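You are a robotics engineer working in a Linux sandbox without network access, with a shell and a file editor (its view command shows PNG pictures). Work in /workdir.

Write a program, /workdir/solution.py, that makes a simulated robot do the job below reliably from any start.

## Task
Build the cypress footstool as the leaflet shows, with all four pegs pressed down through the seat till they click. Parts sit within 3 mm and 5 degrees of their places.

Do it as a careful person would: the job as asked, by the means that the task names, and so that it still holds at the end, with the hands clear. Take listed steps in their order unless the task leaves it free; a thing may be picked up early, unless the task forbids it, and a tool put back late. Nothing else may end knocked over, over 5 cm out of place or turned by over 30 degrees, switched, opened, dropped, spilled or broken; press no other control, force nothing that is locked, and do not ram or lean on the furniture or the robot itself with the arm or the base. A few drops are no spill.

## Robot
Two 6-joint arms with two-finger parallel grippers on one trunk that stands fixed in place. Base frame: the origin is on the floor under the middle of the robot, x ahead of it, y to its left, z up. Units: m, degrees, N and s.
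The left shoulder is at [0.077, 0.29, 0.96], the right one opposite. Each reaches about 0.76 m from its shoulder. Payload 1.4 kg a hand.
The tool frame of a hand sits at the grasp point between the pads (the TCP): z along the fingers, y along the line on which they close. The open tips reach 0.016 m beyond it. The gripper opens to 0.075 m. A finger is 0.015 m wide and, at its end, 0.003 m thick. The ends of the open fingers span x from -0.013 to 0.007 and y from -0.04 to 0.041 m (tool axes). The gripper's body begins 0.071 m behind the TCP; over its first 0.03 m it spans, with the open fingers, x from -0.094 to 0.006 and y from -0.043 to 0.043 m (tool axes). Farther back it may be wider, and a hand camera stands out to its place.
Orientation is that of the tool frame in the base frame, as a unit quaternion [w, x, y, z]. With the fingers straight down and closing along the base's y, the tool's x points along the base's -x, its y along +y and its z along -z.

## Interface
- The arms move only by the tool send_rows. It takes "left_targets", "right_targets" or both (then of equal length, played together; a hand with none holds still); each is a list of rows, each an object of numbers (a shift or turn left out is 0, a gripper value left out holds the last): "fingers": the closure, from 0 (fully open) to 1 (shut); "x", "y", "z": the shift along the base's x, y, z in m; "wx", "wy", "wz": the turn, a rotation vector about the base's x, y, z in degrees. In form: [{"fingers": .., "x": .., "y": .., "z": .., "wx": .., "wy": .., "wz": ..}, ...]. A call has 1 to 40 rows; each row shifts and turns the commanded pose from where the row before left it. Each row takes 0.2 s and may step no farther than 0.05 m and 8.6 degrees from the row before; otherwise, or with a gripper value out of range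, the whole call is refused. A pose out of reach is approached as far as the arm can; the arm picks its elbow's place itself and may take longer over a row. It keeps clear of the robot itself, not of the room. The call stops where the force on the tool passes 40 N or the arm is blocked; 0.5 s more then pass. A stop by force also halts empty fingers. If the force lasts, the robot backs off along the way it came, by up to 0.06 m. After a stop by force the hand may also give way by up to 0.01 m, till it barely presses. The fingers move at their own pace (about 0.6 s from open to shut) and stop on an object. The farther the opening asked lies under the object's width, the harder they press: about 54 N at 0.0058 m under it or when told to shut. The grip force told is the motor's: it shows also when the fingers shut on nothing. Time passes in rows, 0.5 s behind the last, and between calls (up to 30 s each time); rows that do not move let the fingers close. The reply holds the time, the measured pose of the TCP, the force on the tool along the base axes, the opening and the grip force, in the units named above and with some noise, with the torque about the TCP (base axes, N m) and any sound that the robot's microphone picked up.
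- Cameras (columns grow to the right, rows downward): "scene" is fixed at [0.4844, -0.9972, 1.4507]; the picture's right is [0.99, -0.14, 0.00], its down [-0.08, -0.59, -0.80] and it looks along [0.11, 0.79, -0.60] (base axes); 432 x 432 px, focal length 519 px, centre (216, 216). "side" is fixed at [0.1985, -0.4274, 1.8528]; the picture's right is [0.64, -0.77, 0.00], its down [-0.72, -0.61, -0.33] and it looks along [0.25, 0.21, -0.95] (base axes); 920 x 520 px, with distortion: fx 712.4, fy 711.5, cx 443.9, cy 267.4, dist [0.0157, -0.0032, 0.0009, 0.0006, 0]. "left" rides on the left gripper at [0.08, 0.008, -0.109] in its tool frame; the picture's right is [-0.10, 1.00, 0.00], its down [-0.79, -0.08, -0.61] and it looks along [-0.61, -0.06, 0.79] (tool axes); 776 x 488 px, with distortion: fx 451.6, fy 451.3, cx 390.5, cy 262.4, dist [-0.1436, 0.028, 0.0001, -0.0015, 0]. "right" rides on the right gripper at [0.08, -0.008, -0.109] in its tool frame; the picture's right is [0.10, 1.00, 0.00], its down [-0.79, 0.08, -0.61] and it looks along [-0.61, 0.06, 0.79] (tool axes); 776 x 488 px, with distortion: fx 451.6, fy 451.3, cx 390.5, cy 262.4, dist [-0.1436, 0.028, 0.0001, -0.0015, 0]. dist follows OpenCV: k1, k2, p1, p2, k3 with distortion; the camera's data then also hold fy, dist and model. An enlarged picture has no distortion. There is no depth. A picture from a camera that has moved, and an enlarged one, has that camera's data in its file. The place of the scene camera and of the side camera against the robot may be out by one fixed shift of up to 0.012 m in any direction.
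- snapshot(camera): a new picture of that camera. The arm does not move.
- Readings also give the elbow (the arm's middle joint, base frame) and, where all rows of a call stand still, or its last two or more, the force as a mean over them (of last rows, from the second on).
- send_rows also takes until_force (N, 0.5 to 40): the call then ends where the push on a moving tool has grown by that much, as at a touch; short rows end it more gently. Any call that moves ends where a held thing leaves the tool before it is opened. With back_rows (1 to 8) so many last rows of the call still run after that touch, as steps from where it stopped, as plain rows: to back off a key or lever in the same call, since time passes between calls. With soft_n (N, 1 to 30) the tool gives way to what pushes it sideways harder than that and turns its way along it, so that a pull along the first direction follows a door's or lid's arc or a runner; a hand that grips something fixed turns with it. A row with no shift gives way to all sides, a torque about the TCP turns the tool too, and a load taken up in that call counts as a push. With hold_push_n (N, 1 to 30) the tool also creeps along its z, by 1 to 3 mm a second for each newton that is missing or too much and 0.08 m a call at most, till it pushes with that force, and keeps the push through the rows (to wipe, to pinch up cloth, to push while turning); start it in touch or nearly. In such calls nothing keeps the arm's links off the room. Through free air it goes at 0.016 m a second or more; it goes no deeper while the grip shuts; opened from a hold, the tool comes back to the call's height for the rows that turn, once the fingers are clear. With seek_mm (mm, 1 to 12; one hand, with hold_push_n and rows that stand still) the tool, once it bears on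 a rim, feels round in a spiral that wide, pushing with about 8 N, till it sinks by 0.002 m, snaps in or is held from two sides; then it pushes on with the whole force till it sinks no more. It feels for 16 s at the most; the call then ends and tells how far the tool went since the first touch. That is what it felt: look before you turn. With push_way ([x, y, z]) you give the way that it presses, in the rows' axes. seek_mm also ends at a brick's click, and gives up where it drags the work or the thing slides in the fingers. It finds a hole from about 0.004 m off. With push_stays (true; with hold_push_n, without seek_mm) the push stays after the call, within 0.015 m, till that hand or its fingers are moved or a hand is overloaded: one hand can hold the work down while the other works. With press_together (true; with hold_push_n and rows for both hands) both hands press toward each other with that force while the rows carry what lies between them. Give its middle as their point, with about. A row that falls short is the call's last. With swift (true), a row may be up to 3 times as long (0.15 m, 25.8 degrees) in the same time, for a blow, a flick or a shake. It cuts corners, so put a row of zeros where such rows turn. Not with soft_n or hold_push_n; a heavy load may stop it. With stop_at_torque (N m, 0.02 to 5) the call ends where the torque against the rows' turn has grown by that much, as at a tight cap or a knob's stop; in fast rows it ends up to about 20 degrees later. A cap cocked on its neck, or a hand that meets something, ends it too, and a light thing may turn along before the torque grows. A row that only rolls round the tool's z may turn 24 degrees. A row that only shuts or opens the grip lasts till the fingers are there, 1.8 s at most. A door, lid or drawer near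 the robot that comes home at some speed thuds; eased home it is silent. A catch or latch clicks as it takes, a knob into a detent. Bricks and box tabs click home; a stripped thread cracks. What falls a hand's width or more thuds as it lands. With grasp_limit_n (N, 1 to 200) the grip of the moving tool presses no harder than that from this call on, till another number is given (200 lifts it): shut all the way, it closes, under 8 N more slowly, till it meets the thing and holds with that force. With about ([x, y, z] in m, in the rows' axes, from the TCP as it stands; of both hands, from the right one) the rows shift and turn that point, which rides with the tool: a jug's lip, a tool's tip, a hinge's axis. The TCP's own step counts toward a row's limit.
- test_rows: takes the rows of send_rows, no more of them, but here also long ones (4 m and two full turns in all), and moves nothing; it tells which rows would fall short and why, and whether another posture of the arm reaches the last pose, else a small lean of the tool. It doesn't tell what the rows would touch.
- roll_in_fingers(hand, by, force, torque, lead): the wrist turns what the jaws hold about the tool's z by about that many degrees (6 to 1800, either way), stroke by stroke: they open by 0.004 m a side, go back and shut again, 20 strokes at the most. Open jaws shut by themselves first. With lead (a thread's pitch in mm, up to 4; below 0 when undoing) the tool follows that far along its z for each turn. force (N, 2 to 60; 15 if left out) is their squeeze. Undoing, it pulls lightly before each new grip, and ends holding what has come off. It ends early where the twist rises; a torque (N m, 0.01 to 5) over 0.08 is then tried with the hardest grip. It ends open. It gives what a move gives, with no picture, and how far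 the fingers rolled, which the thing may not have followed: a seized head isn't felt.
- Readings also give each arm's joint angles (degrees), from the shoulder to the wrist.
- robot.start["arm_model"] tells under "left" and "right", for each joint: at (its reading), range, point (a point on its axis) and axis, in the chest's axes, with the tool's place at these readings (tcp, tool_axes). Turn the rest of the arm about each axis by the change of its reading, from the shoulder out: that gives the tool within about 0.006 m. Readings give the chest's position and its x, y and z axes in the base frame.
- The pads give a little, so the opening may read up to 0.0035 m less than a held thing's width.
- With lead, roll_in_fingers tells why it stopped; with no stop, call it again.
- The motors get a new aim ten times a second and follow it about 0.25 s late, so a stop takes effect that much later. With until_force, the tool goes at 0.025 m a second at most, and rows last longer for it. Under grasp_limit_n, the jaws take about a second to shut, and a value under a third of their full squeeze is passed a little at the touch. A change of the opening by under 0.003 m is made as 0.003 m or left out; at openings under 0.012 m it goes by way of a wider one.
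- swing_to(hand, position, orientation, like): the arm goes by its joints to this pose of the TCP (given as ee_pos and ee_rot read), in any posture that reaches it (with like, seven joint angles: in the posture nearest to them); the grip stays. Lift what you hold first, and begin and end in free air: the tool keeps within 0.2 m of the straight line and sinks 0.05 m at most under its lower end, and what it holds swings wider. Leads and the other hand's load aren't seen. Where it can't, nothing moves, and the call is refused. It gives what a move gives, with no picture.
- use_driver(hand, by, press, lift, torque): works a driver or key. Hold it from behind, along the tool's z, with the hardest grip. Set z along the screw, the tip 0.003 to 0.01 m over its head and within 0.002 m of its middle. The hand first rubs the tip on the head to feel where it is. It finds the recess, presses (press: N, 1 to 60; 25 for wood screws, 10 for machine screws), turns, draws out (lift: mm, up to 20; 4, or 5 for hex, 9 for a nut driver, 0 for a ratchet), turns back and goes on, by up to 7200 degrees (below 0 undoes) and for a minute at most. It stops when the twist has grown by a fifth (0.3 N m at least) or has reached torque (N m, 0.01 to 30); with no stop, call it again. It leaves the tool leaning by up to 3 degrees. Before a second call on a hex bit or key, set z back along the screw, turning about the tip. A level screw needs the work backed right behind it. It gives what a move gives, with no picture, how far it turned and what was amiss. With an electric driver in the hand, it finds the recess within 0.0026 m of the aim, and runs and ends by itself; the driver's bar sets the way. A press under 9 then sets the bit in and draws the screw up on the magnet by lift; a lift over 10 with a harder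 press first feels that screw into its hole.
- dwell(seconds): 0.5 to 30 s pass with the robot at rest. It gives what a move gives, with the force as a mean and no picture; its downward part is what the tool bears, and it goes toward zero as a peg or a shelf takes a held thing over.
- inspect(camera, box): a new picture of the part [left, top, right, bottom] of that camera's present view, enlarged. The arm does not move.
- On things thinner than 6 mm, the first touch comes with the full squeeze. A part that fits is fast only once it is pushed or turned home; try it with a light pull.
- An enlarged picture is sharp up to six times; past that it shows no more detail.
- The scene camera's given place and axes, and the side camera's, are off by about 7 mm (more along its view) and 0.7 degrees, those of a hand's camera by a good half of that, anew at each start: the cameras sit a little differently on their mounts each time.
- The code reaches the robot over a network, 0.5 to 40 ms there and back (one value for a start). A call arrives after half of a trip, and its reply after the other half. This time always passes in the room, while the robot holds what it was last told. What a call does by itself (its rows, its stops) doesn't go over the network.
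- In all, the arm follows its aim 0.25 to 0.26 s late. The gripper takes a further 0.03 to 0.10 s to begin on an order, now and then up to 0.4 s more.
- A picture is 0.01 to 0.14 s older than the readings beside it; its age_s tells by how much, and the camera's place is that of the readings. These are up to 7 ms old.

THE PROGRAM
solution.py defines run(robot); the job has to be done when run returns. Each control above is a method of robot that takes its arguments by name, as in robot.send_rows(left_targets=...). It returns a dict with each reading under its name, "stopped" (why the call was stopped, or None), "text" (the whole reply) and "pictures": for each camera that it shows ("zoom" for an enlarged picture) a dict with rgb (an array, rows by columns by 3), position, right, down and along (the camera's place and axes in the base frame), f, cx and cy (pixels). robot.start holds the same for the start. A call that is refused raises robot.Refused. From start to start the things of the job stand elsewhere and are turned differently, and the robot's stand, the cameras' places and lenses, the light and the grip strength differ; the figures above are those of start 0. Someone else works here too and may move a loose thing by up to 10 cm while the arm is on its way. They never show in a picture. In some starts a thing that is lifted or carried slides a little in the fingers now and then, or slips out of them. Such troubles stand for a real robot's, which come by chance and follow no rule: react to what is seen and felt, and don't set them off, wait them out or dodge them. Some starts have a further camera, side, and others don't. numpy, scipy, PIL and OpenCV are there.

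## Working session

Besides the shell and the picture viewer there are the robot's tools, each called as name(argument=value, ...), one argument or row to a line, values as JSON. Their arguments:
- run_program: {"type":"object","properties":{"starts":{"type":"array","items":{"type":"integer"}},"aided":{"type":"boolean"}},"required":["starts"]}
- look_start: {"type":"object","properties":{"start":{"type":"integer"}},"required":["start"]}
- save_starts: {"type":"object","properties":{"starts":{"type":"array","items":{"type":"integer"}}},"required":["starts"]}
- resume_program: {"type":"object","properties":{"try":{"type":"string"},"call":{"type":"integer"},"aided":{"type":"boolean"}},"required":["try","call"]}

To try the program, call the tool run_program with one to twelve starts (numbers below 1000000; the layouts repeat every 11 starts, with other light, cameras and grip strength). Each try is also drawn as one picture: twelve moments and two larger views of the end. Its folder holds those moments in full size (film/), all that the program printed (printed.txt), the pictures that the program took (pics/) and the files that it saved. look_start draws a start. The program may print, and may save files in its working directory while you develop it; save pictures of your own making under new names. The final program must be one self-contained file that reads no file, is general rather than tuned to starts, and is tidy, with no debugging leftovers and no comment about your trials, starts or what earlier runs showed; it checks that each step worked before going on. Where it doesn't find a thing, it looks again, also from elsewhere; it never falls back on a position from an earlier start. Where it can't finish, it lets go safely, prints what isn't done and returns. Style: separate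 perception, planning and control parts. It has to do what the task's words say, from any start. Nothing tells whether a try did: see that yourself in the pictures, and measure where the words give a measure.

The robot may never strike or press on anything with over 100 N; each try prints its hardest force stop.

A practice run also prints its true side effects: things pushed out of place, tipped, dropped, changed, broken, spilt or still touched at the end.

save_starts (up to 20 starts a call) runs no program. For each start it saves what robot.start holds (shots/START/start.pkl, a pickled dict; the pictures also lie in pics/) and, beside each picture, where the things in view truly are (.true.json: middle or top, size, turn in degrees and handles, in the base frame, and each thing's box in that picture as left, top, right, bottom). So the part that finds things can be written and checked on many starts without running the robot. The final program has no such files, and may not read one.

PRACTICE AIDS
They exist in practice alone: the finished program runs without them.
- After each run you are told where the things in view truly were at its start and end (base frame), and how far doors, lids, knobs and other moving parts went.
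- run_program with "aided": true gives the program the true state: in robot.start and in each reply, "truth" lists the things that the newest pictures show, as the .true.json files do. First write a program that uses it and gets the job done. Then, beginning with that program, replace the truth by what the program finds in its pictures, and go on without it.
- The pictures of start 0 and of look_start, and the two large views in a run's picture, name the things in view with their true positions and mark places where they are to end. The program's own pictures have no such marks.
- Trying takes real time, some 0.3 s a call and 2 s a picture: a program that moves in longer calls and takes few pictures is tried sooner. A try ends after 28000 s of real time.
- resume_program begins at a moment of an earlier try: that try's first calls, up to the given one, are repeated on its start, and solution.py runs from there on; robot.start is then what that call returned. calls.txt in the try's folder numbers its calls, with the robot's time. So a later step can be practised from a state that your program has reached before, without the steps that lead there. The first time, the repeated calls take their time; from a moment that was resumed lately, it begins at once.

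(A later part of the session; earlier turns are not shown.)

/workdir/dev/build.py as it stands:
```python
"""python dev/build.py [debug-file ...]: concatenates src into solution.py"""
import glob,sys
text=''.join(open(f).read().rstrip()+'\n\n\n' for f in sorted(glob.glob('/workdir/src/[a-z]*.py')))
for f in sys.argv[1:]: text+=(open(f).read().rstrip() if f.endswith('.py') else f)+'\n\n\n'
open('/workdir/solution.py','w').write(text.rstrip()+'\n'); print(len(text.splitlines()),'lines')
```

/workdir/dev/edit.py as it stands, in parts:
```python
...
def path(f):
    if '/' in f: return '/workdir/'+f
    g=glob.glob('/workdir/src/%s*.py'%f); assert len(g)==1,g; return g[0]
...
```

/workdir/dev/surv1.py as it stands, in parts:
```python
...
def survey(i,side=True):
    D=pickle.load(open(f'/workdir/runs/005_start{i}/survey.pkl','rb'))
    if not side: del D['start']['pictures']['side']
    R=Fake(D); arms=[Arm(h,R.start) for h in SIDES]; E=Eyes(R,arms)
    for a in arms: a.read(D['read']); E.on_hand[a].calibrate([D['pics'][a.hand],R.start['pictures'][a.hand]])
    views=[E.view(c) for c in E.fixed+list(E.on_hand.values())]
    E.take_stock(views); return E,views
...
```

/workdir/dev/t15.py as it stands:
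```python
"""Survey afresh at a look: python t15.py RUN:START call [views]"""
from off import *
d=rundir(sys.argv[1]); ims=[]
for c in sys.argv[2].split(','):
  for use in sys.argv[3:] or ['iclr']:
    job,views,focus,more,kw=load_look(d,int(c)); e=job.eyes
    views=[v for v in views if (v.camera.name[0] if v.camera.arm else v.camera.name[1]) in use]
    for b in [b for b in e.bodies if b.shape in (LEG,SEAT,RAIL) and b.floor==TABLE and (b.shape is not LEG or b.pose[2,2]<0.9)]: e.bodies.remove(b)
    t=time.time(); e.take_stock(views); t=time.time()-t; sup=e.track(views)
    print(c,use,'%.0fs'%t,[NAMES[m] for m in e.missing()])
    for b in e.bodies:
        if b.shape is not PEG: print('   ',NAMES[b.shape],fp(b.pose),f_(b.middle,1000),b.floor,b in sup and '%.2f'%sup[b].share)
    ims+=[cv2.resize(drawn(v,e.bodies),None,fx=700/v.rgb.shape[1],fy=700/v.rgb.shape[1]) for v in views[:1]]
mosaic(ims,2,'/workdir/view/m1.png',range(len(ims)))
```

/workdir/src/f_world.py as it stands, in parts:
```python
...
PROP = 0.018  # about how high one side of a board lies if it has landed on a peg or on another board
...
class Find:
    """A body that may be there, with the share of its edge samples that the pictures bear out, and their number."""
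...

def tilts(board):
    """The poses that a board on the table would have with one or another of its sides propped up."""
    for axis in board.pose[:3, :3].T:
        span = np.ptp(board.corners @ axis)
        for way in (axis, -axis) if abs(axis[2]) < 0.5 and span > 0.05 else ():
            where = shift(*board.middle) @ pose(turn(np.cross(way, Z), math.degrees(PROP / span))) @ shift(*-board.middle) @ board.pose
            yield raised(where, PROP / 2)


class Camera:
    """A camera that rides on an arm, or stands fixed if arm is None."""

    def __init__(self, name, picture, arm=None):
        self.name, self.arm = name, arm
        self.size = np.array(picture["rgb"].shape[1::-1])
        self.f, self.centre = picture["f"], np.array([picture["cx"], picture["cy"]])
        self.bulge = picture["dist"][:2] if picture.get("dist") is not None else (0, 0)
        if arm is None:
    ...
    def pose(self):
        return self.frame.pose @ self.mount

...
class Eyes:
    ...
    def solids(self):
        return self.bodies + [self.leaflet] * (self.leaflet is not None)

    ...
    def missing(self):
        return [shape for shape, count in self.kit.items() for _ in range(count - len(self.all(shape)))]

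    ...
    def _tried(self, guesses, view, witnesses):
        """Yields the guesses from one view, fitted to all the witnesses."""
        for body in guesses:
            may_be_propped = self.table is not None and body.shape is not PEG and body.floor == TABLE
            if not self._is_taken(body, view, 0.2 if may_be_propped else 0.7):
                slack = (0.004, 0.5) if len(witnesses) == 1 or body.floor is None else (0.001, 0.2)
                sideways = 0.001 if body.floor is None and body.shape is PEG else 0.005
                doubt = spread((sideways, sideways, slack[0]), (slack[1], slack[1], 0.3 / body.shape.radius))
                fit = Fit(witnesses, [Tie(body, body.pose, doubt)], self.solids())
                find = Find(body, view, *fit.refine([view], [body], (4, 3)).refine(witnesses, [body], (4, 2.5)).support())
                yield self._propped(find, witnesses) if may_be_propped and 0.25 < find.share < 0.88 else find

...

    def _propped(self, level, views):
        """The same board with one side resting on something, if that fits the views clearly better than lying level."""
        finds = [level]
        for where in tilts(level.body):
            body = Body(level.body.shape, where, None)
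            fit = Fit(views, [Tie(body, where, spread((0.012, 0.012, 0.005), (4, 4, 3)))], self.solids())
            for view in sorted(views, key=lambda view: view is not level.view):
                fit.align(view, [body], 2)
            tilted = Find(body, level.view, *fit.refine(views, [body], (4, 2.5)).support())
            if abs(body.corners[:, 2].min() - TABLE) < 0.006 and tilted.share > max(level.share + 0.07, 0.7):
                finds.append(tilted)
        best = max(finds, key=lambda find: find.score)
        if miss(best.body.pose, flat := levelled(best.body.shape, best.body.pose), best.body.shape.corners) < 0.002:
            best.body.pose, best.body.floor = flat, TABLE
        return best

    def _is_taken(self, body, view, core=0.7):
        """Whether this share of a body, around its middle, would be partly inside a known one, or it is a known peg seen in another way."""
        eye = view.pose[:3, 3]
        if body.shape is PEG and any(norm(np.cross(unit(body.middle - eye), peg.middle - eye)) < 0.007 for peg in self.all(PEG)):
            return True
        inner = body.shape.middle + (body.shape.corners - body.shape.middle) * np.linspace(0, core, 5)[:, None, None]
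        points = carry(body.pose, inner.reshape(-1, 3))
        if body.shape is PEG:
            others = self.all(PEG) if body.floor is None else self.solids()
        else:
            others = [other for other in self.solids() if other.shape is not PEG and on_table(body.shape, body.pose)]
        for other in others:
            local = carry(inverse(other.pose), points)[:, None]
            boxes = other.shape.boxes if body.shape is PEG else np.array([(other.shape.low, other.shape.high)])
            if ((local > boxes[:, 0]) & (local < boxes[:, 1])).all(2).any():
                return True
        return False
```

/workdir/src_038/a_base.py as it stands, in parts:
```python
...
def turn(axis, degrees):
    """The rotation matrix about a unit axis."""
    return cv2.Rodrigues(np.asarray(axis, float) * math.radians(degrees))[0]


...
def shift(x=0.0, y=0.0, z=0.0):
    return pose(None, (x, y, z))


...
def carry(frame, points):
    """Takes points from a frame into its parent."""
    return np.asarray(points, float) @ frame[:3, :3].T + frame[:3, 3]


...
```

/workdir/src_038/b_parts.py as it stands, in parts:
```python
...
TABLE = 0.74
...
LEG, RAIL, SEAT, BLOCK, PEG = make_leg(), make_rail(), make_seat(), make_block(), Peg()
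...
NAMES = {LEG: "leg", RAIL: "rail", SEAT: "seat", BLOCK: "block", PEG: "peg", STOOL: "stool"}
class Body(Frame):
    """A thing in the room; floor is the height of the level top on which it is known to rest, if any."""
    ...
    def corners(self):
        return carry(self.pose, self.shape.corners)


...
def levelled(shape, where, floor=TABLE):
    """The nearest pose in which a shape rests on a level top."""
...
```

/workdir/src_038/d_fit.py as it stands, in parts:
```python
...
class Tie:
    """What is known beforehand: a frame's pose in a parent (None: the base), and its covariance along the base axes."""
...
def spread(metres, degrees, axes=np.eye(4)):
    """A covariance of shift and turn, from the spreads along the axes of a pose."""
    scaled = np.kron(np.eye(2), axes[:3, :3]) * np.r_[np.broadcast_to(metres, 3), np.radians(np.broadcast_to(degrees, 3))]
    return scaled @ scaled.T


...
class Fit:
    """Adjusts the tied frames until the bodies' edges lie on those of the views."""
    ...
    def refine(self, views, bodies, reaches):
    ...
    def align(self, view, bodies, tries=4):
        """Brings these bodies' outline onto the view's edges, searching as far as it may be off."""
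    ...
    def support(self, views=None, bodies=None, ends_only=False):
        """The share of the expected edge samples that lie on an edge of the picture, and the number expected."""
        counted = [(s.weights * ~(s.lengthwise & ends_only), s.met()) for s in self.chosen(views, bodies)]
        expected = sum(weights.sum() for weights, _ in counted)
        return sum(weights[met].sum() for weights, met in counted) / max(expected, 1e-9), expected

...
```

View /workdir/view/m1.png

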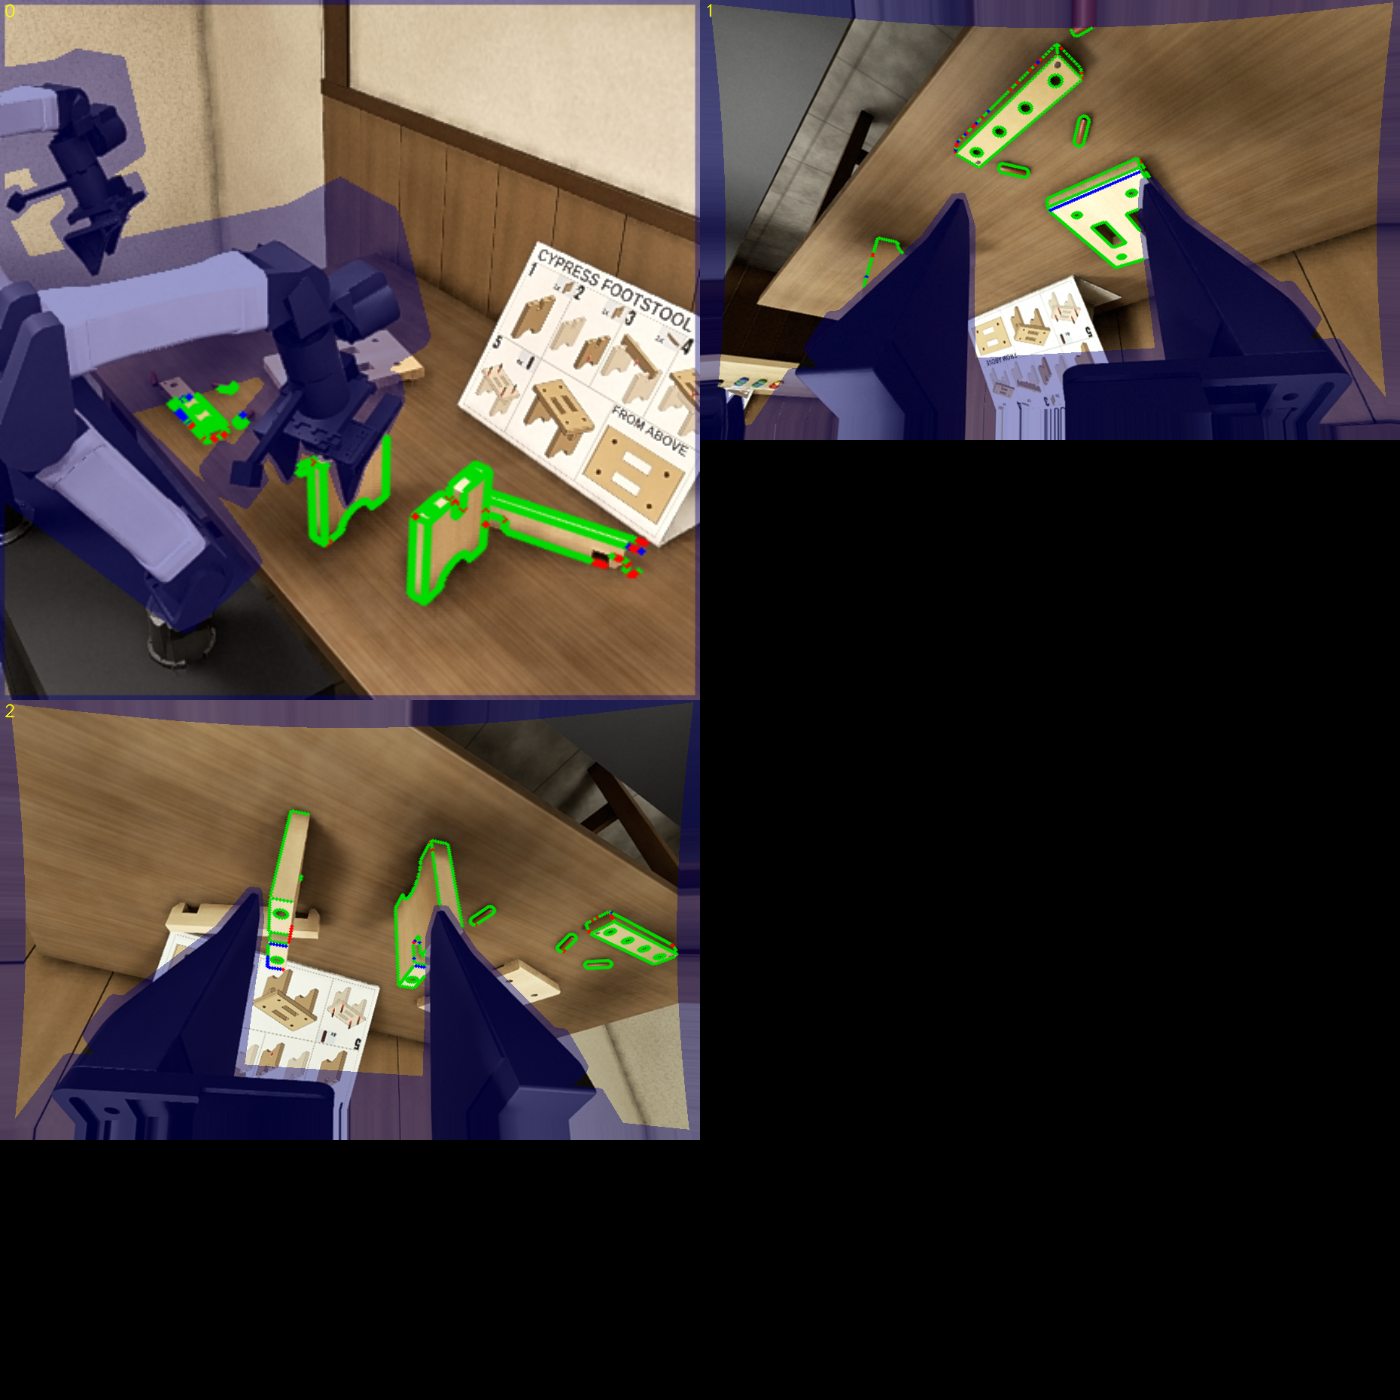

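```bash
cd /workdir && dev/ed <<'E'
sub('f_','spread((0.012, 0.012, 0.005), (4, 4, 3))','spread((0.006, 0.006, 0.005), (4, 4, 3))')
cut('f_','def tilts(board):','class Camera:','''def variants(board):
    """Poses that look much like that of a board on the table: with one side propped up, or a rail slid along its length."""
    for axis in board.pose[:3, :3].T:
        span = np.ptp(board.corners @ axis)
        for way in (axis, -axis) if abs(axis[2]) < 0.5 and span > 0.05 else ():
            tilt = pose(turn(np.cross(way, Z), math.degrees(PROP / span)))
            yield shift(*board.middle + Z * PROP / 2) @ tilt @ shift(*-board.middle) @ board.pose
            if board.shape is RAIL:
                yield shift(*0.025 * way) @ board.pose


''')
cut('f_','    def _propped(self, level, views):','    def _is_taken(','''    def _bettered(self, first, views):
        """The variant of a find that fits the views clearly better, if there is one."""
        finds, shape = [first], first.body.shape
        for where in variants(first.body):
            body = Body(shape, where, None)
            fit = Fit(views, [Tie(body, where, spread((0.006, 0.006, 0.005), (4, 4, 3)))], self.solids())
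            for view in sorted(views, key=lambda view: view is not first.view):
                fit.align(view, [body], 2)
            find = Find(body, first.view, *fit.refine(views, [body], (4, 2.5)).support())
            if abs(body.corners[:, 2].min() - TABLE) < 0.006 and find.share > max(first.share + 0.07, 0.7):
                finds.append(find)
            if np.abs(body.corners - carry(level := levelled(shape, body.pose), shape.corners)).max() < 0.003:
                body.pose, body.floor = level, TABLE
        return max(finds, key=lambda find: find.score)

''')
sub('f_','yield self._propped(find, witnesses)','yield self._bettered(find, witnesses)')
E
python dev/build.py dev/debug.py LAST_TROUBLE=14 LAST_CALL=1200 >/dev/null; cd dev; export OMP_NUM_THREADS=1;  f(){ for p in "$@"; do set -- ${p/,/ }; echo -n "$1: "; python t15.py $1 $2 iclr clr 2>&1 | awk '/^[0-9]/{printf " | %s %s %s", $2,$3,$4 $5 $6} /^    /&&!/block/{printf " %s%s%s", substr($1,1,1),($(NF-1)=="None"?"~":""),$NF} /Error/{printf " ERR"}'; echo; done; }; (f 21:63,123 27:70,121 27:76,132 29:98,116 30:109,140 30:125,221 32:124,124 32:127,183 32:132,145 38:200,174 > /tmp/a.txt) & f 33:147,225 38:201,97 38:202,134 38:203,151 38:204,123 38:205,148 38:207,175 38:209,27 38:210,183 38:211,69; wait; cat /tmp/a.txt
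```

```text
33:147:  | iclr 4s [] l0.86 l0.88 r~1.00 s0.90 | clr 5s [] l0.86 l0.88 r~1.00 s0.90
38:201:  | iclr 7s [] l0.92 l0.95 s0.97 r0.95 | clr 6s [] l0.94 l0.95 s0.96 r0.95
38:202:  | iclr 20s [] l0.93 s0.97 r0.92 l~0.95 | clr 17s [] l0.92 s0.96 r0.92 l~0.93
38:203:  | iclr 2s [] l0.92 l0.98 r~1.00 s~0.97 | clr 1s [] l0.89 l0.97 r~1.00 s~0.97
38:204:  | iclr 2s [] l0.92 l0.93 r~0.97 s~1.00 | clr 1s [] l0.92 l0.93 r~0.97 s~1.00
38:205:  | iclr 3s [] l0.91 l0.93 r~0.92 s0.90 | clr 2s [] l0.92 l0.93 r~0.91 s0.84
38:207:  | iclr 2s [] l0.96 l0.94 r~0.94 s~0.91 | clr 1s [] l0.95 l0.93 r~0.94 s~0.89
38:209:  | iclr 5s [] l0.95 l0.93 s0.99 r0.96 | clr 4s [] l0.94 l0.93 s0.99 r0.95
38:210:  | iclr 1s [] l0.97 l0.95 r~0.94 s~0.97 | clr 0s [] l0.96 l0.97 r~0.94 s~0.97
38:211:  | iclr 13s [] l0.95 s0.99 r0.90 l0.92 | clr 11s [] l0.94 s0.99 r0.85 l0.94
21:63:  | iclr 5s [] l0.92 l0.95 r~0.87 s0.90 | clr 5s [] l0.91 l0.94 r~0.85 s0.87
27:70:  | iclr 7s [] l0.92 l0.94 s0.98 r0.98 | clr 6s [] l0.91 l0.94 s0.97 r0.99
27:76:  | iclr 6s [] l0.93 l0.88 r~0.85 s0.94 | clr 4s [] l0.93 l0.86 r~0.76 s0.92
29:98:  | iclr 6s [] l0.93 r~0.98 l0.92 s0.96 | clr 4s [] l0.90 r~0.99 l0.91 s0.96
30:109:  | iclr 6s [] l0.93 l0.95 s0.89 r0.98 | clr 3s [] l0.92 l0.95 r0.98 s0.84
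30:125:  | iclr 3s [] l0.89 l0.94 r~0.98 s0.91 | clr 3s [] l0.90 l0.94 r~0.97 s0.88
32:124:  | iclr 3s [] l0.91 r~1.00 l0.92 s0.99 | clr 2s [] l0.91 r~1.00 l0.90 s0.98
32:127:  | iclr 3s [] l0.92 l0.87 r~0.96 s0.94 | clr 3s [] l0.92 l0.85 r~0.97 s0.93
32:132:  | iclr 4s [] l0.96 l0.97 r~0.80 s0.95 | clr 3s [] l0.96 l0.96 r~0.79 s0.93
38:200:  | iclr 7s [] l0.92 l0.92 r~0.90 s~0.99 | clr 5s [] l0.91 l0.92 r~0.90 s~0.99
```

```bash
cd /workdir/dev; export OMP_NUM_THREADS=1; cat > /tmp/s.py <<'E'
import sys; sys.path.insert(0,'/workdir/dev')
from surv1 import *
import glob
for d in sorted(glob.glob('/workdir/runs/005_start*'))[int(sys.argv[1])::2]:
    i=d.split('start')[-1]; out=[]
    for side in (True,False):
        try: E,v=survey(i,side)
        except KeyError: continue
        out.append([NAMES[m] for m in E.missing()])
    print(i,out,end='; ',flush=True)
E
python /tmp/s.py 0 > /tmp/a.txt 2>&1 & python /tmp/s.py 1; wait; cat /tmp/a.txt; echo; cat mc2.py; ls ../mc | tr '\n' ' '
```

```text
1 [[], []]; 16 [[], []]; 3 [[], []]; 5 [[], []]; 7 [[], []]; 9 [[], []]; 0 [[], []]; 10 [[], []]; 2 [[], []]; 4 [[], []]; 6 [[], []]; 8 [[], []]; 
"""Planning-level Monte Carlo on made-up layouts: python mc2.py seed0 count"""
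from mc import *
import mc, off
mc._review,mc._note=off._review,off._note
base=mc.first_state
def scrambled(d,seed):
    job=base(d); R=np.random.default_rng(seed+777); e=job.eyes
    old={b:b.pose for b in e.bodies if b.shape in GRIPS}
    mid=np.mean([old[b][1,3] for b in old if b.shape is not PEG])
    for b in old: b.pose=shift(5,5,0)@old[b]
    for b in sorted(old,key=lambda b:-b.shape.radius):
        for _ in range(400):
            x,y=old[b][:2,3]+R.normal(size=2)*0.04
            if b.shape is PEG: T=lying_peg(R.uniform(0.31,0.55) if R.uniform()<0.9 else R.uniform(0.55,0.67),mid+R.uniform(-0.3,0.45),R.uniform(0,360))
            elif b.shape is LEG: T=upright(x,y,TABLE,yaw_of(old[b])+R.normal()*15)
            else: T=upright(x,y,TABLE,R.uniform(0,360))
            lim={PEG:0.61,LEG:0.62,RAIL:0.575,SEAT:0.65}[b.shape]
            if stretches(T).min()<lim and free(job,b,T,0.015): b.pose=T; break
        else: b.pose=old[b]
    pickle.dump(plain((job,None),{}),open(f'/workdir/mc/{seed}s.pkl','wb'))
    return job
import signal
class Slow(BaseException): pass
def slow(*a): raise Slow
signal.signal(signal.SIGALRM,slow)
if __name__=='__main__':
    dirs=[d for d in sorted(glob.glob('/workdir/runs/032_start*'))]
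    for seed in range(int(sys.argv[1]),int(sys.argv[1])+int(sys.argv[2])):
        d=dirs[seed%len(dirs)]; t=time.time(); mc.first_state=lambda d: scrambled(d,seed)
        signal.alarm(240)
        try: ok,trace=mc.trial(d,seed)
        except Slow as x: ok,trace=None,['SLOW',*[f.name for f in traceback.extract_tb(x.__traceback__)[2:8]]]
        except Exception: ok,trace=None,[traceback.format_exc()[-700:]]
        print(seed,int(d.split('start')[-1])%11,'OK' if ok else 'FAIL','%.0fs'%(time.time()-t),' '.join(filter(None,trace)),flush=True)
100.pkl 1007s.pkl 1031.pkl 1032.pkl 141.pkl 141p.pkl 200.pkl 210.pkl 216.pkl 220.pkl 
```

```bash
cd /workdir && cat dev/scen.py && python dev/build.py dev/debug.py dev/scen.py LAST_TROUBLE=14 LAST_CALL=1200 SCEN_TAG=3 "SCEN='seat/peg rail/peg seat/board leg/flat rail/stool rail/board'.split()"
```

```text
# ---- staged drops, for testing the recovery; never part of the final program
def claim():
    for k in range(200):
        try: os.close(os.open('/tmp/scen_%s_%d' % (SCEN_TAG, k), os.O_CREAT | os.O_EXCL)); return k
        except FileExistsError: pass
_bring = Hands.bring
def staged(self, arm, wanted):
    if not hasattr(Dbg, 'kind'): k = claim(); Dbg.kind = SCEN[k % len(SCEN)]; Dbg.R = np.random.default_rng(k + int(time.time()) % 1000); Dbg.done = False
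    name, onto = Dbg.kind.split('/'); body, R = arm.load, Dbg.R; s = Dbg.job.progress
    if Dbg.done or NAMES[body.shape] != name or (onto == 'stool' and norm((wanted - s.site)[:2, 3]) > 0.02): return _bring(self, arm, wanted)
    others = [b for b in self.eyes.bodies if b is not body]; goals = []
    targets = [b for b in others if (b.shape is PEG if onto in ('peg', 'flat') else b.shape in (BLOCK, RAIL, SEAT) and b.floor == TABLE)]
    for _ in range(3000):
        if onto == 'stool':
            goal = shift(*turn(Z, R.uniform(0, 360))[:, 0] * R.uniform(*((0.04, 0.12) if body.shape is SEAT else (0.01, 0.06)))) @ wanted @ pose(turn(Z, R.normal() * 15)); cost = 0
        else:
            t = targets[R.integers(len(targets))]; goal = upright(0, 0, 0, yaw_of(body.pose) + R.normal() * 40)
            spot = R.uniform(-1, 1, 3) * body.shape.high * [1, 1, 0] * (0.85 if onto == 'peg' else 1.1)
            if onto == 'flat': way = R.choice([-1, 1]); spot = spot + X * way * 0.07
            goal = shift(*t.middle[:2], t.corners[:, 2].max() + 0.016 * (onto != 'flat')) @ goal @ shift(*-spot)
            if floor_gaps(body.shape, [goal @ shift(z=TABLE - goal[2, 3])], [(b.shape, b.pose) for b in others if b is not t and b.shape is not PEG])[0] < (0.02 if onto != 'flat' else 0.05): continue
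            if not self.eyes.table.holds(footprints(body.shape, [goal]), 0.0 if onto != 'flat' else 0.04)[0]: continue
            if onto == 'flat': goal = goal @ pose(turn(Y, way * 18))
            cost = norm((goal - body.pose)[:2, 3])
        tool = goal @ inverse(arm.in_hand)
        if np.isfinite(reach_costs(arm, np.array([tool, raised(tool, 0.03)]))).all() and arm_clearance(arm, [tool], arm.grip.opening, self.obstacles(arm)) > 0.01:
            goals.append((cost, goal))
            if len(goals) > (12 if onto != 'stool' else 0): break
    if not goals: say('SCEN', Dbg.kind, 'not here'); return _bring(self, arm, wanted)
    goal = min(goals, key=lambda g: g[0])[1]; Dbg.done = True
    say('SCEN', Dbg.kind, fp(goal)); print('SCEN', Dbg.kind)
    _bring(self, arm, goal); arm.load = None
    self.mover.set_opening(arm, arm.grip.opening); self.mover.set_opening(arm, arm.grip.opening)
    Dbg.until = {'seat': 4, 'rail': 3, 'leg': 2}[name]
    raise Dropped(body)
Hands.bring = staged
_step2 = Job.step
def step2(self):
    if self.progress and not self.unsettled and len(self.progress.built) >= getattr(Dbg, 'until', 4): raise SystemExit
    return _step2(self)
Job.step = step2
3390 lines
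```

run_program(
  starts=[212,213,214,215,216,217,218,219,220,221,222,223],
)

```text
start 212: the program ran to its end; ended at 385 s after 239 calls; force stops 0; side effects: none; picture: runs/039_start212/film.png
truly, at the start (base frame, m): footstool leg middle [0.561, -0.024, 0.806], turned -87.0 degrees; footstool leg middle [0.398, -0.339, 0.806], turned -77.0 degrees; footstool rail middle [0.583, -0.178, 0.762], turned -25.0 degrees; footstool seat middle [0.493, 0.227, 0.751], turned 109.0 degrees; cherry peg middle [0.464, 0.042, 0.746], turned -87.0 degrees; cherry peg middle [0.387, 0.012, 0.746], turned -161.0 degrees; cherry peg middle [0.36, -0.098, 0.746], turned -13.0 degrees; cherry peg middle [0.327, 0.204, 0.746], turned -13.0 degrees
truly, at the end (base frame, m): footstool leg middle [0.51, -0.249, 0.806], turned -105.0 degrees; footstool leg middle [0.465, -0.412, 0.806], turned -105.0 degrees; footstool rail middle [0.487, -0.33, 0.845], turned 75.0 degrees; footstool seat middle [0.488, -0.331, 0.879], turned 75.0 degrees; cherry peg middle [0.509, -0.425, 0.886], turned -149.0 degrees; cherry peg middle [0.387, 0.012, 0.746], turned -161.0 degrees; cherry peg middle [0.36, -0.098, 0.746], turned -13.0 degrees; cherry peg middle [0.327, 0.204, 0.746], turned -13.0 degrees
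SCEN seat/peg
Looking again: the seat slipped out of the fingers.
Looking again: the seat is not where it was expected.
Looking again: the seat is not where it was expected.
Looking again: the peg is not where it was.
calls 239 clock 384.8

start 213: the program ran to its end; ended at 328 s after 199 calls; force stops 0; side effects: none; picture: runs/039_start213/film.png
truly, at the start (base frame, m): footstool leg middle [0.609, -0.03, 0.806], turned -61.0 degrees; footstool leg middle [0.461, -0.398, 0.806], turned -93.0 degrees; footstool rail middle [0.486, -0.144, 0.762], turned -160.0 degrees; footstool seat middle [0.693, 0.19, 0.751], turned -112.0 degrees; cherry peg middle [0.478, 0.222, 0.746], turned 13.0 degrees; cherry peg middle [0.524, 0.11, 0.746], turned 15.0 degrees; cherry peg middle [0.477, -0.048, 0.746], turned -76.0 degrees; cherry peg middle [0.655, -0.192, 0.746], turned 56.0 degrees
truly, at the end (base frame, m): footstool leg middle [0.466, -0.403, 0.806], turned 75.0 degrees; footstool leg middle [0.511, -0.239, 0.806], turned -105.0 degrees; footstool rail middle [0.489, -0.321, 0.845], turned 75.0 degrees; footstool seat middle [0.583, 0.234, 0.751], turned -112.0 degrees; cherry peg middle [0.469, 0.002, 0.746], turned 110.0 degrees; cherry peg middle [0.512, 0.113, 0.746], turned -84.0 degrees; cherry peg middle [0.477, -0.048, 0.746], turned -76.0 degrees; cherry peg middle [0.655, -0.192, 0.746], turned 56.0 degrees; cypress footstool leaflet middle [0.867, -0.206, 0.873], turned -84.0 degrees
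SCEN leg/flat
Looking again: the leg slipped out of the fingers.
Looking again: the peg is not where it was.
calls 199 clock 327.4

start 214: the program ran to its end; ended at 243 s after 160 calls; force stops 0; side effects: none; picture: runs/039_start214/film.png
truly, at the start (base frame, m): footstool leg middle [0.559, 0.034, 0.806], turned -86.0 degrees; footstool leg middle [0.402, -0.251, 0.806], turned -67.0 degrees; footstool rail middle [0.606, -0.113, 0.762], turned 143.0 degrees; footstool seat middle [0.564, 0.271, 0.751], turned 81.0 degrees; cherry peg middle [0.471, 0.086, 0.746], turned -57.0 degrees; cherry peg middle [0.357, 0.032, 0.746], turned 174.0 degrees; cherry peg middle [0.382, 0.084, 0.746], turned -62.0 degrees; cherry peg middle [0.413, 0.304, 0.746], turned 171.0 degrees
truly, at the end (base frame, m): footstool leg middle [0.405, -0.094, 0.806], turned -75.0 degrees; footstool leg middle [0.447, -0.257, 0.806], turned -75.0 degrees; footstool rail middle [0.426, -0.175, 0.845], turned -75.0 degrees; footstool seat middle [0.59, 0.373, 0.751], turned 91.0 degrees; cherry peg middle [0.404, 0.164, 0.746], turned -18.0 degrees; cherry peg middle [0.357, 0.032, 0.746], turned 174.0 degrees; cherry peg middle [0.382, 0.084, 0.746], turned -62.0 degrees; cherry peg middle [0.413, 0.304, 0.746], turned 171.0 degrees
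SCEN rail/peg
Looking again: the rail slipped out of the fingers.
Looking again: the left arm cannot reach its aim.
calls 160 clock 242.6

start 215: the program ran to its end; ended at 366 s after 264 calls; force stops 0; side effects: none; picture: runs/039_start215/film.png
truly, at the start (base frame, m): footstool leg middle [0.576, 0.153, 0.806], turned -79.0 degrees; footstool leg middle [0.576, -0.06, 0.806], turned -80.0 degrees; footstool rail middle [0.491, -0.221, 0.762], turned -167.0 degrees; footstool seat middle [0.619, 0.396, 0.751], turned 137.0 degrees; cherry peg middle [0.437, 0.272, 0.746], turned 163.0 degrees; cherry peg middle [0.356, 0.081, 0.746], turned 122.0 degrees; cherry peg middle [0.435, 0.494, 0.746], turned 144.0 degrees; cherry peg middle [0.421, 0.375, 0.746], turned -106.0 degrees
truly, at the end (base frame, m): footstool leg middle [0.49, 0.093, 0.806], turned -105.0 degrees; footstool leg middle [0.445, -0.071, 0.806], turned -105.0 degrees; footstool rail middle [0.467, 0.011, 0.845], turned -105.0 degrees; footstool seat middle [0.467, 0.011, 0.879], turned 75.0 degrees; cherry peg middle [0.437, 0.272, 0.746], turned 163.0 degrees; cherry peg middle [0.503, 0.246, 0.746], turned 110.0 degrees; cherry peg middle [0.435, 0.494, 0.746], turned 144.0 degrees; cherry peg middle [0.421, 0.375, 0.746], turned -106.0 degrees; cypress footstool leaflet middle [0.829, -0.091, 0.873], turned -92.0 degrees
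SCEN rail/stool
Looking again: the rail slipped out of the fingers.
Looking again: the right arm cannot reach its aim.
Looking again: the rail is not where it was expected.
calls 264 clock 366.0

start 216: the program ran to its end; ended at 358 s after 267 calls; force stops 0; side effects: none; picture: runs/039_start216/film.png
truly, at the start (base frame, m): footstool leg middle [0.54, 0.049, 0.806], turned -119.0 degrees; footstool leg middle [0.469, -0.248, 0.806], turned -91.0 degrees; footstool rail middle [0.505, -0.387, 0.762], turned -17.0 degrees; footstool seat middle [0.613, 0.226, 0.751], turned -178.0 degrees; cherry peg middle [0.315, 0.247, 0.746], turned -144.0 degrees; cherry peg middle [0.386, 0.105, 0.746], turned -38.0 degrees; cherry peg middle [0.509, -0.079, 0.746], turned 160.0 degrees; cherry peg middle [0.393, -0.02, 0.746], turned 146.0 degrees
truly, at the end (base frame, m): footstool leg middle [0.404, -0.101, 0.806], turned -75.0 degrees; footstool leg middle [0.448, -0.265, 0.806], turned -75.0 degrees; footstool rail middle [0.425, -0.183, 0.845], turned 105.0 degrees; footstool seat middle [0.427, -0.183, 0.879], turned 105.0 degrees; cherry peg middle [0.315, 0.247, 0.746], turned -144.0 degrees; cherry peg middle [0.494, -0.252, 0.887], turned -63.0 degrees; cherry peg middle [0.587, -0.309, 0.746], turned -32.0 degrees; cherry peg middle [0.393, -0.02, 0.746], turned 146.0 degrees; cypress footstool leaflet middle [0.826, -0.162, 0.873], turned -94.0 degrees
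SCEN seat/board
Looking again: the seat slipped out of the fingers.
calls 267 clock 357.9

start 217: the program ran to its end; ended at 334 s after 217 calls; force stops 0; side effects: none; picture: runs/039_start217/film.png
truly, at the start (base frame, m): footstool leg middle [0.522, 0.123, 0.806], turned -91.0 degrees; footstool leg middle [0.496, -0.175, 0.806], turned -105.0 degrees; footstool rail middle [0.574, 0.019, 0.762], turned -168.0 degrees; footstool seat middle [0.663, 0.288, 0.751], turned -157.0 degrees; cherry peg middle [0.476, 0.226, 0.746], turned -14.0 degrees; cherry peg middle [0.318, 0.235, 0.746], turned -35.0 degrees; cherry peg middle [0.401, 0.047, 0.746], turned -136.0 degrees; cherry peg middle [0.35, 0.159, 0.746], turned -145.0 degrees
truly, at the end (base frame, m): footstool leg middle [0.432, -0.088, 0.806], turned -74.0 degrees; footstool leg middle [0.478, -0.251, 0.806], turned -75.0 degrees; footstool rail middle [0.455, -0.169, 0.845], turned -74.0 degrees; footstool seat middle [0.455, -0.17, 0.879], turned 106.0 degrees; cherry peg middle [0.473, 0.227, 0.746], turned 175.0 degrees; cherry peg middle [0.424, 0.079, 0.746], turned -79.0 degrees; cherry peg middle [0.401, 0.047, 0.746], turned -136.0 degrees; cherry peg middle [0.523, -0.238, 0.887], turned 179.0 degrees; cypress footstool leaflet middle [0.84, -0.121, 0.873], turned -98.0 degrees
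SCEN seat/board
Looking again: the seat slipped out of the fingers.
Looking again: the peg slipped out of the fingers.
calls 217 clock 333.7

start 218: the program ran to its end; ended at 437 s after 288 calls; force stops 0; side effects: none; picture: runs/039_start218/film.png
truly, at the start (base frame, m): footstool leg middle [0.536, 0.069, 0.806], turned -85.0 degrees; footstool leg middle [0.39, -0.169, 0.806], turned -70.0 degrees; footstool rail middle [0.562, -0.226, 0.762], turned -68.0 degrees; footstool seat middle [0.662, 0.282, 0.751], turned -37.0 degrees; cherry peg middle [0.323, 0.106, 0.746], turned -146.0 degrees; cherry peg middle [0.425, 0.284, 0.746], turned -6.0 degrees; cherry peg middle [0.404, 0.034, 0.746], turned -62.0 degrees; cherry peg middle [0.392, -0.056, 0.746], turned -132.0 degrees
truly, at the end (base frame, m): footstool leg middle [0.436, -0.056, 0.806], turned -74.0 degrees; footstool leg middle [0.482, -0.219, 0.806], turned -74.0 degrees; footstool seat middle [0.459, -0.138, 0.879], turned -74.0 degrees; cherry peg middle [0.323, 0.106, 0.746], turned -146.0 degrees; cherry peg middle [0.431, 0.282, 0.746], turned -15.0 degrees; cherry peg middle [0.404, 0.034, 0.746], turned -62.0 degrees; cherry peg middle [0.527, -0.207, 0.887], turned -114.0 degrees; cypress footstool leaflet middle [0.88, -0.18, 0.873], turned -95.0 degrees
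SCEN seat/peg
Looking again: the seat slipped out of the fingers.
Looking again: the seat is not where it was expected.
Looking again: the peg is not where it was.
calls 288 clock 436.5

start 219: the program ran to its end; ended at 245 s after 120 calls; force stops 0; side effects: none; picture: runs/039_start219/film.png
truly, at the start (base frame, m): footstool leg middle [0.521, 0.057, 0.806], turned -98.0 degrees; footstool leg middle [0.422, -0.211, 0.806], turned -88.0 degrees; footstool rail middle [0.588, -0.306, 0.762], turned 120.0 degrees; footstool seat middle [0.606, 0.213, 0.751], turned 170.0 degrees; cherry peg middle [0.388, 0.178, 0.746], turned 103.0 degrees; cherry peg middle [0.403, 0.287, 0.746], turned -136.0 degrees; cherry peg middle [0.312, 0.377, 0.746], turned 170.0 degrees; cherry peg middle [0.406, 0.007, 0.746], turned 15.0 degrees
truly, at the end (base frame, m): footstool leg middle [0.439, -0.285, 0.806], turned -75.0 degrees; footstool leg middle [0.395, -0.121, 0.806], turned -75.0 degrees; footstool rail middle [0.375, -0.2, 0.881], turned -60.0 degrees; footstool seat middle [0.606, 0.213, 0.751], turned 170.0 degrees; cherry peg middle [0.388, 0.178, 0.746], turned 103.0 degrees; cherry peg middle [0.403, 0.287, 0.746], turned -136.0 degrees; cherry peg middle [0.312, 0.377, 0.746], turned 170.0 degrees; cherry peg middle [0.406, 0.007, 0.746], turned 15.0 degrees
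Looking again: the leg is not where it was expected.
SCEN rail/stool
Looking again: the rail slipped out of the fingers.
Looking again: no hand can bring the rail to its place.
Looking again: there is no place to build that the arms can serve.
Looking again: there is no place to build that the arms can serve.
Giving up: there is no place to build that the arms can serve.
Not done: the first leg, the second leg, the rail, the seat, 4 of the 4 pegs.
calls 120 clock 184.6

start 220: the program ran to its end; ended at 267 s after 190 calls; force stops 0; side effects: none; picture: runs/039_start220/film.png
truly, at the start (base frame, m): footstool leg middle [0.507, -0.158, 0.806], turned -99.0 degrees; footstool leg middle [0.439, -0.446, 0.806], turned -51.0 degrees; footstool rail middle [0.505, -0.261, 0.762], turned -29.0 degrees; footstool seat middle [0.512, 0.029, 0.751], turned 97.0 degrees; cherry peg middle [0.489, 0.239, 0.746], turned -110.0 degrees; cherry peg middle [0.348, -0.292, 0.746], turned 176.0 degrees; cherry peg middle [0.38, 0.189, 0.746], turned -16.0 degrees; cherry peg middle [0.313, -0.385, 0.746], turned -15.0 degrees
truly, at the end (base frame, m): footstool leg middle [0.497, -0.454, 0.806], turned -90.0 degrees; footstool leg middle [0.497, -0.284, 0.806], turned -90.0 degrees; footstool rail middle [0.497, -0.369, 0.845], turned -90.0 degrees; footstool seat middle [0.498, -0.369, 0.879], turned -90.0 degrees; cherry peg middle [0.489, 0.239, 0.746], turned -110.0 degrees; cherry peg middle [0.348, -0.292, 0.746], turned 173.0 degrees; cherry peg middle [0.38, 0.189, 0.746], turned -16.0 degrees; cherry peg middle [0.313, -0.385, 0.746], turned -15.0 degrees; cypress footstool leaflet middle [0.833, -0.4, 0.873], turned -75.0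 degrees
SCEN rail/peg
Looking again: the rail slipped out of the fingers.
calls 190 clock 266.8

start 221: the program ran to its end; ended at 187 s after 97 calls; force stops 0; side effects: none; picture: runs/039_start221/film.png
truly, at the start (base frame, m): footstool leg middle [0.555, 0.005, 0.806], turned -65.0 degrees; footstool leg middle [0.406, -0.234, 0.806], turned -65.0 degrees; footstool rail middle [0.429, -0.13, 0.762], turned -15.0 degrees; footstool seat middle [0.592, 0.203, 0.751], turned -142.0 degrees; cherry peg middle [0.315, 0.118, 0.746], turned -3.0 degrees; cherry peg middle [0.403, -0.021, 0.746], turned -53.0 degrees; cherry peg middle [0.343, -0.011, 0.746], turned 114.0 degrees; cherry peg middle [0.411, 0.032, 0.746], turned 50.0 degrees
truly, at the end (base frame, m): footstool leg middle [0.554, -0.271, 0.806], turned -15.0 degrees; footstool leg middle [0.39, -0.228, 0.806], turned -15.0 degrees; footstool rail middle [0.453, 0.091, 0.749], turned -68.0 degrees; footstool seat middle [0.592, 0.203, 0.751], turned -142.0 degrees; cherry peg middle [0.315, 0.118, 0.746], turned -3.0 degrees; cherry peg middle [0.403, -0.021, 0.746], turned -53.0 degrees; cherry peg middle [0.343, -0.011, 0.746], turned 114.0 degrees; cherry peg middle [0.411, 0.032, 0.746], turned 50.0 degrees
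SCEN rail/board
Looking again: the rail slipped out of the fingers.
Looking again: no hand can bring the rail to its place.
Looking again: there is no place to build that the arms can serve.
Looking again: there is no place to build that the arms can serve.
Giving up: there is no place to build that the arms can serve.
Not done: the first leg, the second leg, the rail, the seat, 4 of the 4 pegs.
calls 97 clock 143.7

start 222: the program ran to its end; ended at 292 s after 115 calls; force stops 0; side effects: none; picture: runs/039_start222/film.png
truly, at the start (base frame, m): footstool leg middle [0.593, 0.04, 0.806], turned -109.0 degrees; footstool leg middle [0.504, -0.146, 0.806], turned -62.0 degrees; footstool rail middle [0.586, -0.267, 0.762], turned -155.0 degrees; footstool seat middle [0.556, 0.342, 0.751], turned -45.0 degrees; cherry peg middle [0.538, 0.145, 0.746], turned 24.0 degrees; cherry peg middle [0.394, -0.002, 0.746], turned -38.0 degrees; cherry peg middle [0.453, -0.008, 0.746], turned -53.0 degrees; cherry peg middle [0.396, -0.159, 0.746], turned -46.0 degrees
truly, at the end (base frame, m): footstool leg middle [0.593, 0.04, 0.806], turned -109.0 degrees; footstool leg middle [0.513, -0.203, 0.76], turned -58.0 degrees; footstool rail middle [0.597, -0.289, 0.749], turned -155.0 degrees; footstool seat middle [0.556, 0.342, 0.751], turned -45.0 degrees; cherry peg middle [0.538, 0.145, 0.746], turned 24.0 degrees; cherry peg middle [0.584, -0.344, 0.746], turned -70.0 degrees; cherry peg middle [0.396, -0.159, 0.746], turned -46.0 degrees
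SCEN leg/flat
Looking again: the leg slipped out of the fingers.
Looking again: there is no place to build that the arms can serve.
Looking again: there is no place to build that the arms can serve.
Looking again: there is no place to build that the arms can serve.
Giving up: there is no place to build that the arms can serve.
Not done: the first leg, the second leg, the rail, the seat, 4 of the 4 pegs.
calls 115 clock 291.5

start 223: the program ran to its end; ended at 297 s after 193 calls; force stops 0; side effects: none; picture: runs/039_start223/film.png
truly, at the start (base frame, m): footstool leg middle [0.561, -0.024, 0.806], turned -87.0 degrees; footstool leg middle [0.398, -0.339, 0.806], turned -77.0 degrees; footstool rail middle [0.583, -0.178, 0.762], turned -25.0 degrees; footstool seat middle [0.493, 0.227, 0.751], turned 109.0 degrees; cherry peg middle [0.464, 0.042, 0.746], turned -87.0 degrees; cherry peg middle [0.387, 0.012, 0.746], turned -161.0 degrees; cherry peg middle [0.36, -0.098, 0.746], turned -13.0 degrees; cherry peg middle [0.327, 0.204, 0.746], turned -13.0 degrees
truly, at the end (base frame, m): footstool leg middle [0.503, -0.229, 0.806], turned -105.0 degrees; footstool leg middle [0.459, -0.392, 0.806], turned -105.0 degrees; footstool rail middle [0.481, -0.31, 0.845], turned 75.0 degrees; footstool seat middle [0.556, -0.08, 0.751], turned -180.0 degrees; cherry peg middle [0.464, 0.042, 0.746], turned -87.0 degrees; cherry peg middle [0.387, 0.012, 0.746], turned -161.0 degrees; cherry peg middle [0.36, -0.098, 0.746], turned -13.0 degrees; cherry peg middle [0.327, 0.204, 0.746], turned -13.0 degrees; cypress footstool leaflet middle [0.885, -0.147, 0.873], turned -90.0 degrees
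Looking again: the leg is not where it was expected.
SCEN rail/board
Looking again: the rail slipped out of the fingers.
Looking again: the rail is not where it was expected.
calls 193 clock 296.9
```

```bash
cd /workdir && python - <<'E'
import cv2,glob,numpy as np
ims=[]
for s in (219,221,222):
    im=cv2.imread(f'runs/039_start{s}/film.png'); h,w=im.shape[:2]
    fs=sorted(glob.glob(f'runs/039_start{s}/pics/*side.png')) or sorted(glob.glob(f'runs/039_start{s}/pics/*scene.png'))
    a=cv2.imread(fs[-1]); a=cv2.resize(a,None,fx=420/a.shape[0],fy=420/a.shape[0]); ims.append(cv2.copyMakeBorder(a,0,0,0,760-a.shape[1],0))
ims.append(np.zeros_like(ims[0]))
cv2.imwrite('view/m1.png',np.vstack([np.hstack(ims[:2]),np.hstack(ims[2:])]))
E
cat dev/t3.py | head -30; ls runs/039_start219/ck | tr '\n' ' '
```

```text
from off import *
from plan1 import describe
for a in sys.argv[1:]:
    r,s,c=a.split(':'); d=rundir(r+':'+s)
    job,_=load_state(f'{d}/ck/move{c}.pkl',None); Dbg.job=job; job.review(); pr=job.progress; t=time.time()
    print(a,fmt(pr.site),pr.pressed,[ (NAMES.get(b.shape),fmt(b.pose)) for b in job.layout() if b.shape is PEG])
    try: m=job.next_move(); print('  ',describe(m),fmt(m.goal))
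    except NoPlan as e: print('  ',e)
    print('  %.1fs'%(time.time()-t))
look10.pkl look112.pkl look116.pkl look120.pkl look14.pkl look22.pkl look28.pkl look31.pkl look34.pkl look37.pkl look45.pkl look50.pkl look53.pkl look58.pkl look6.pkl look62.pkl look65.pkl look77.pkl look81.pkl look90.pkl look92.pkl look95.pkl look98.pkl move0.pkl move105.pkl move112.pkl move116.pkl move28.pkl move45.pkl move90.pkl 
```

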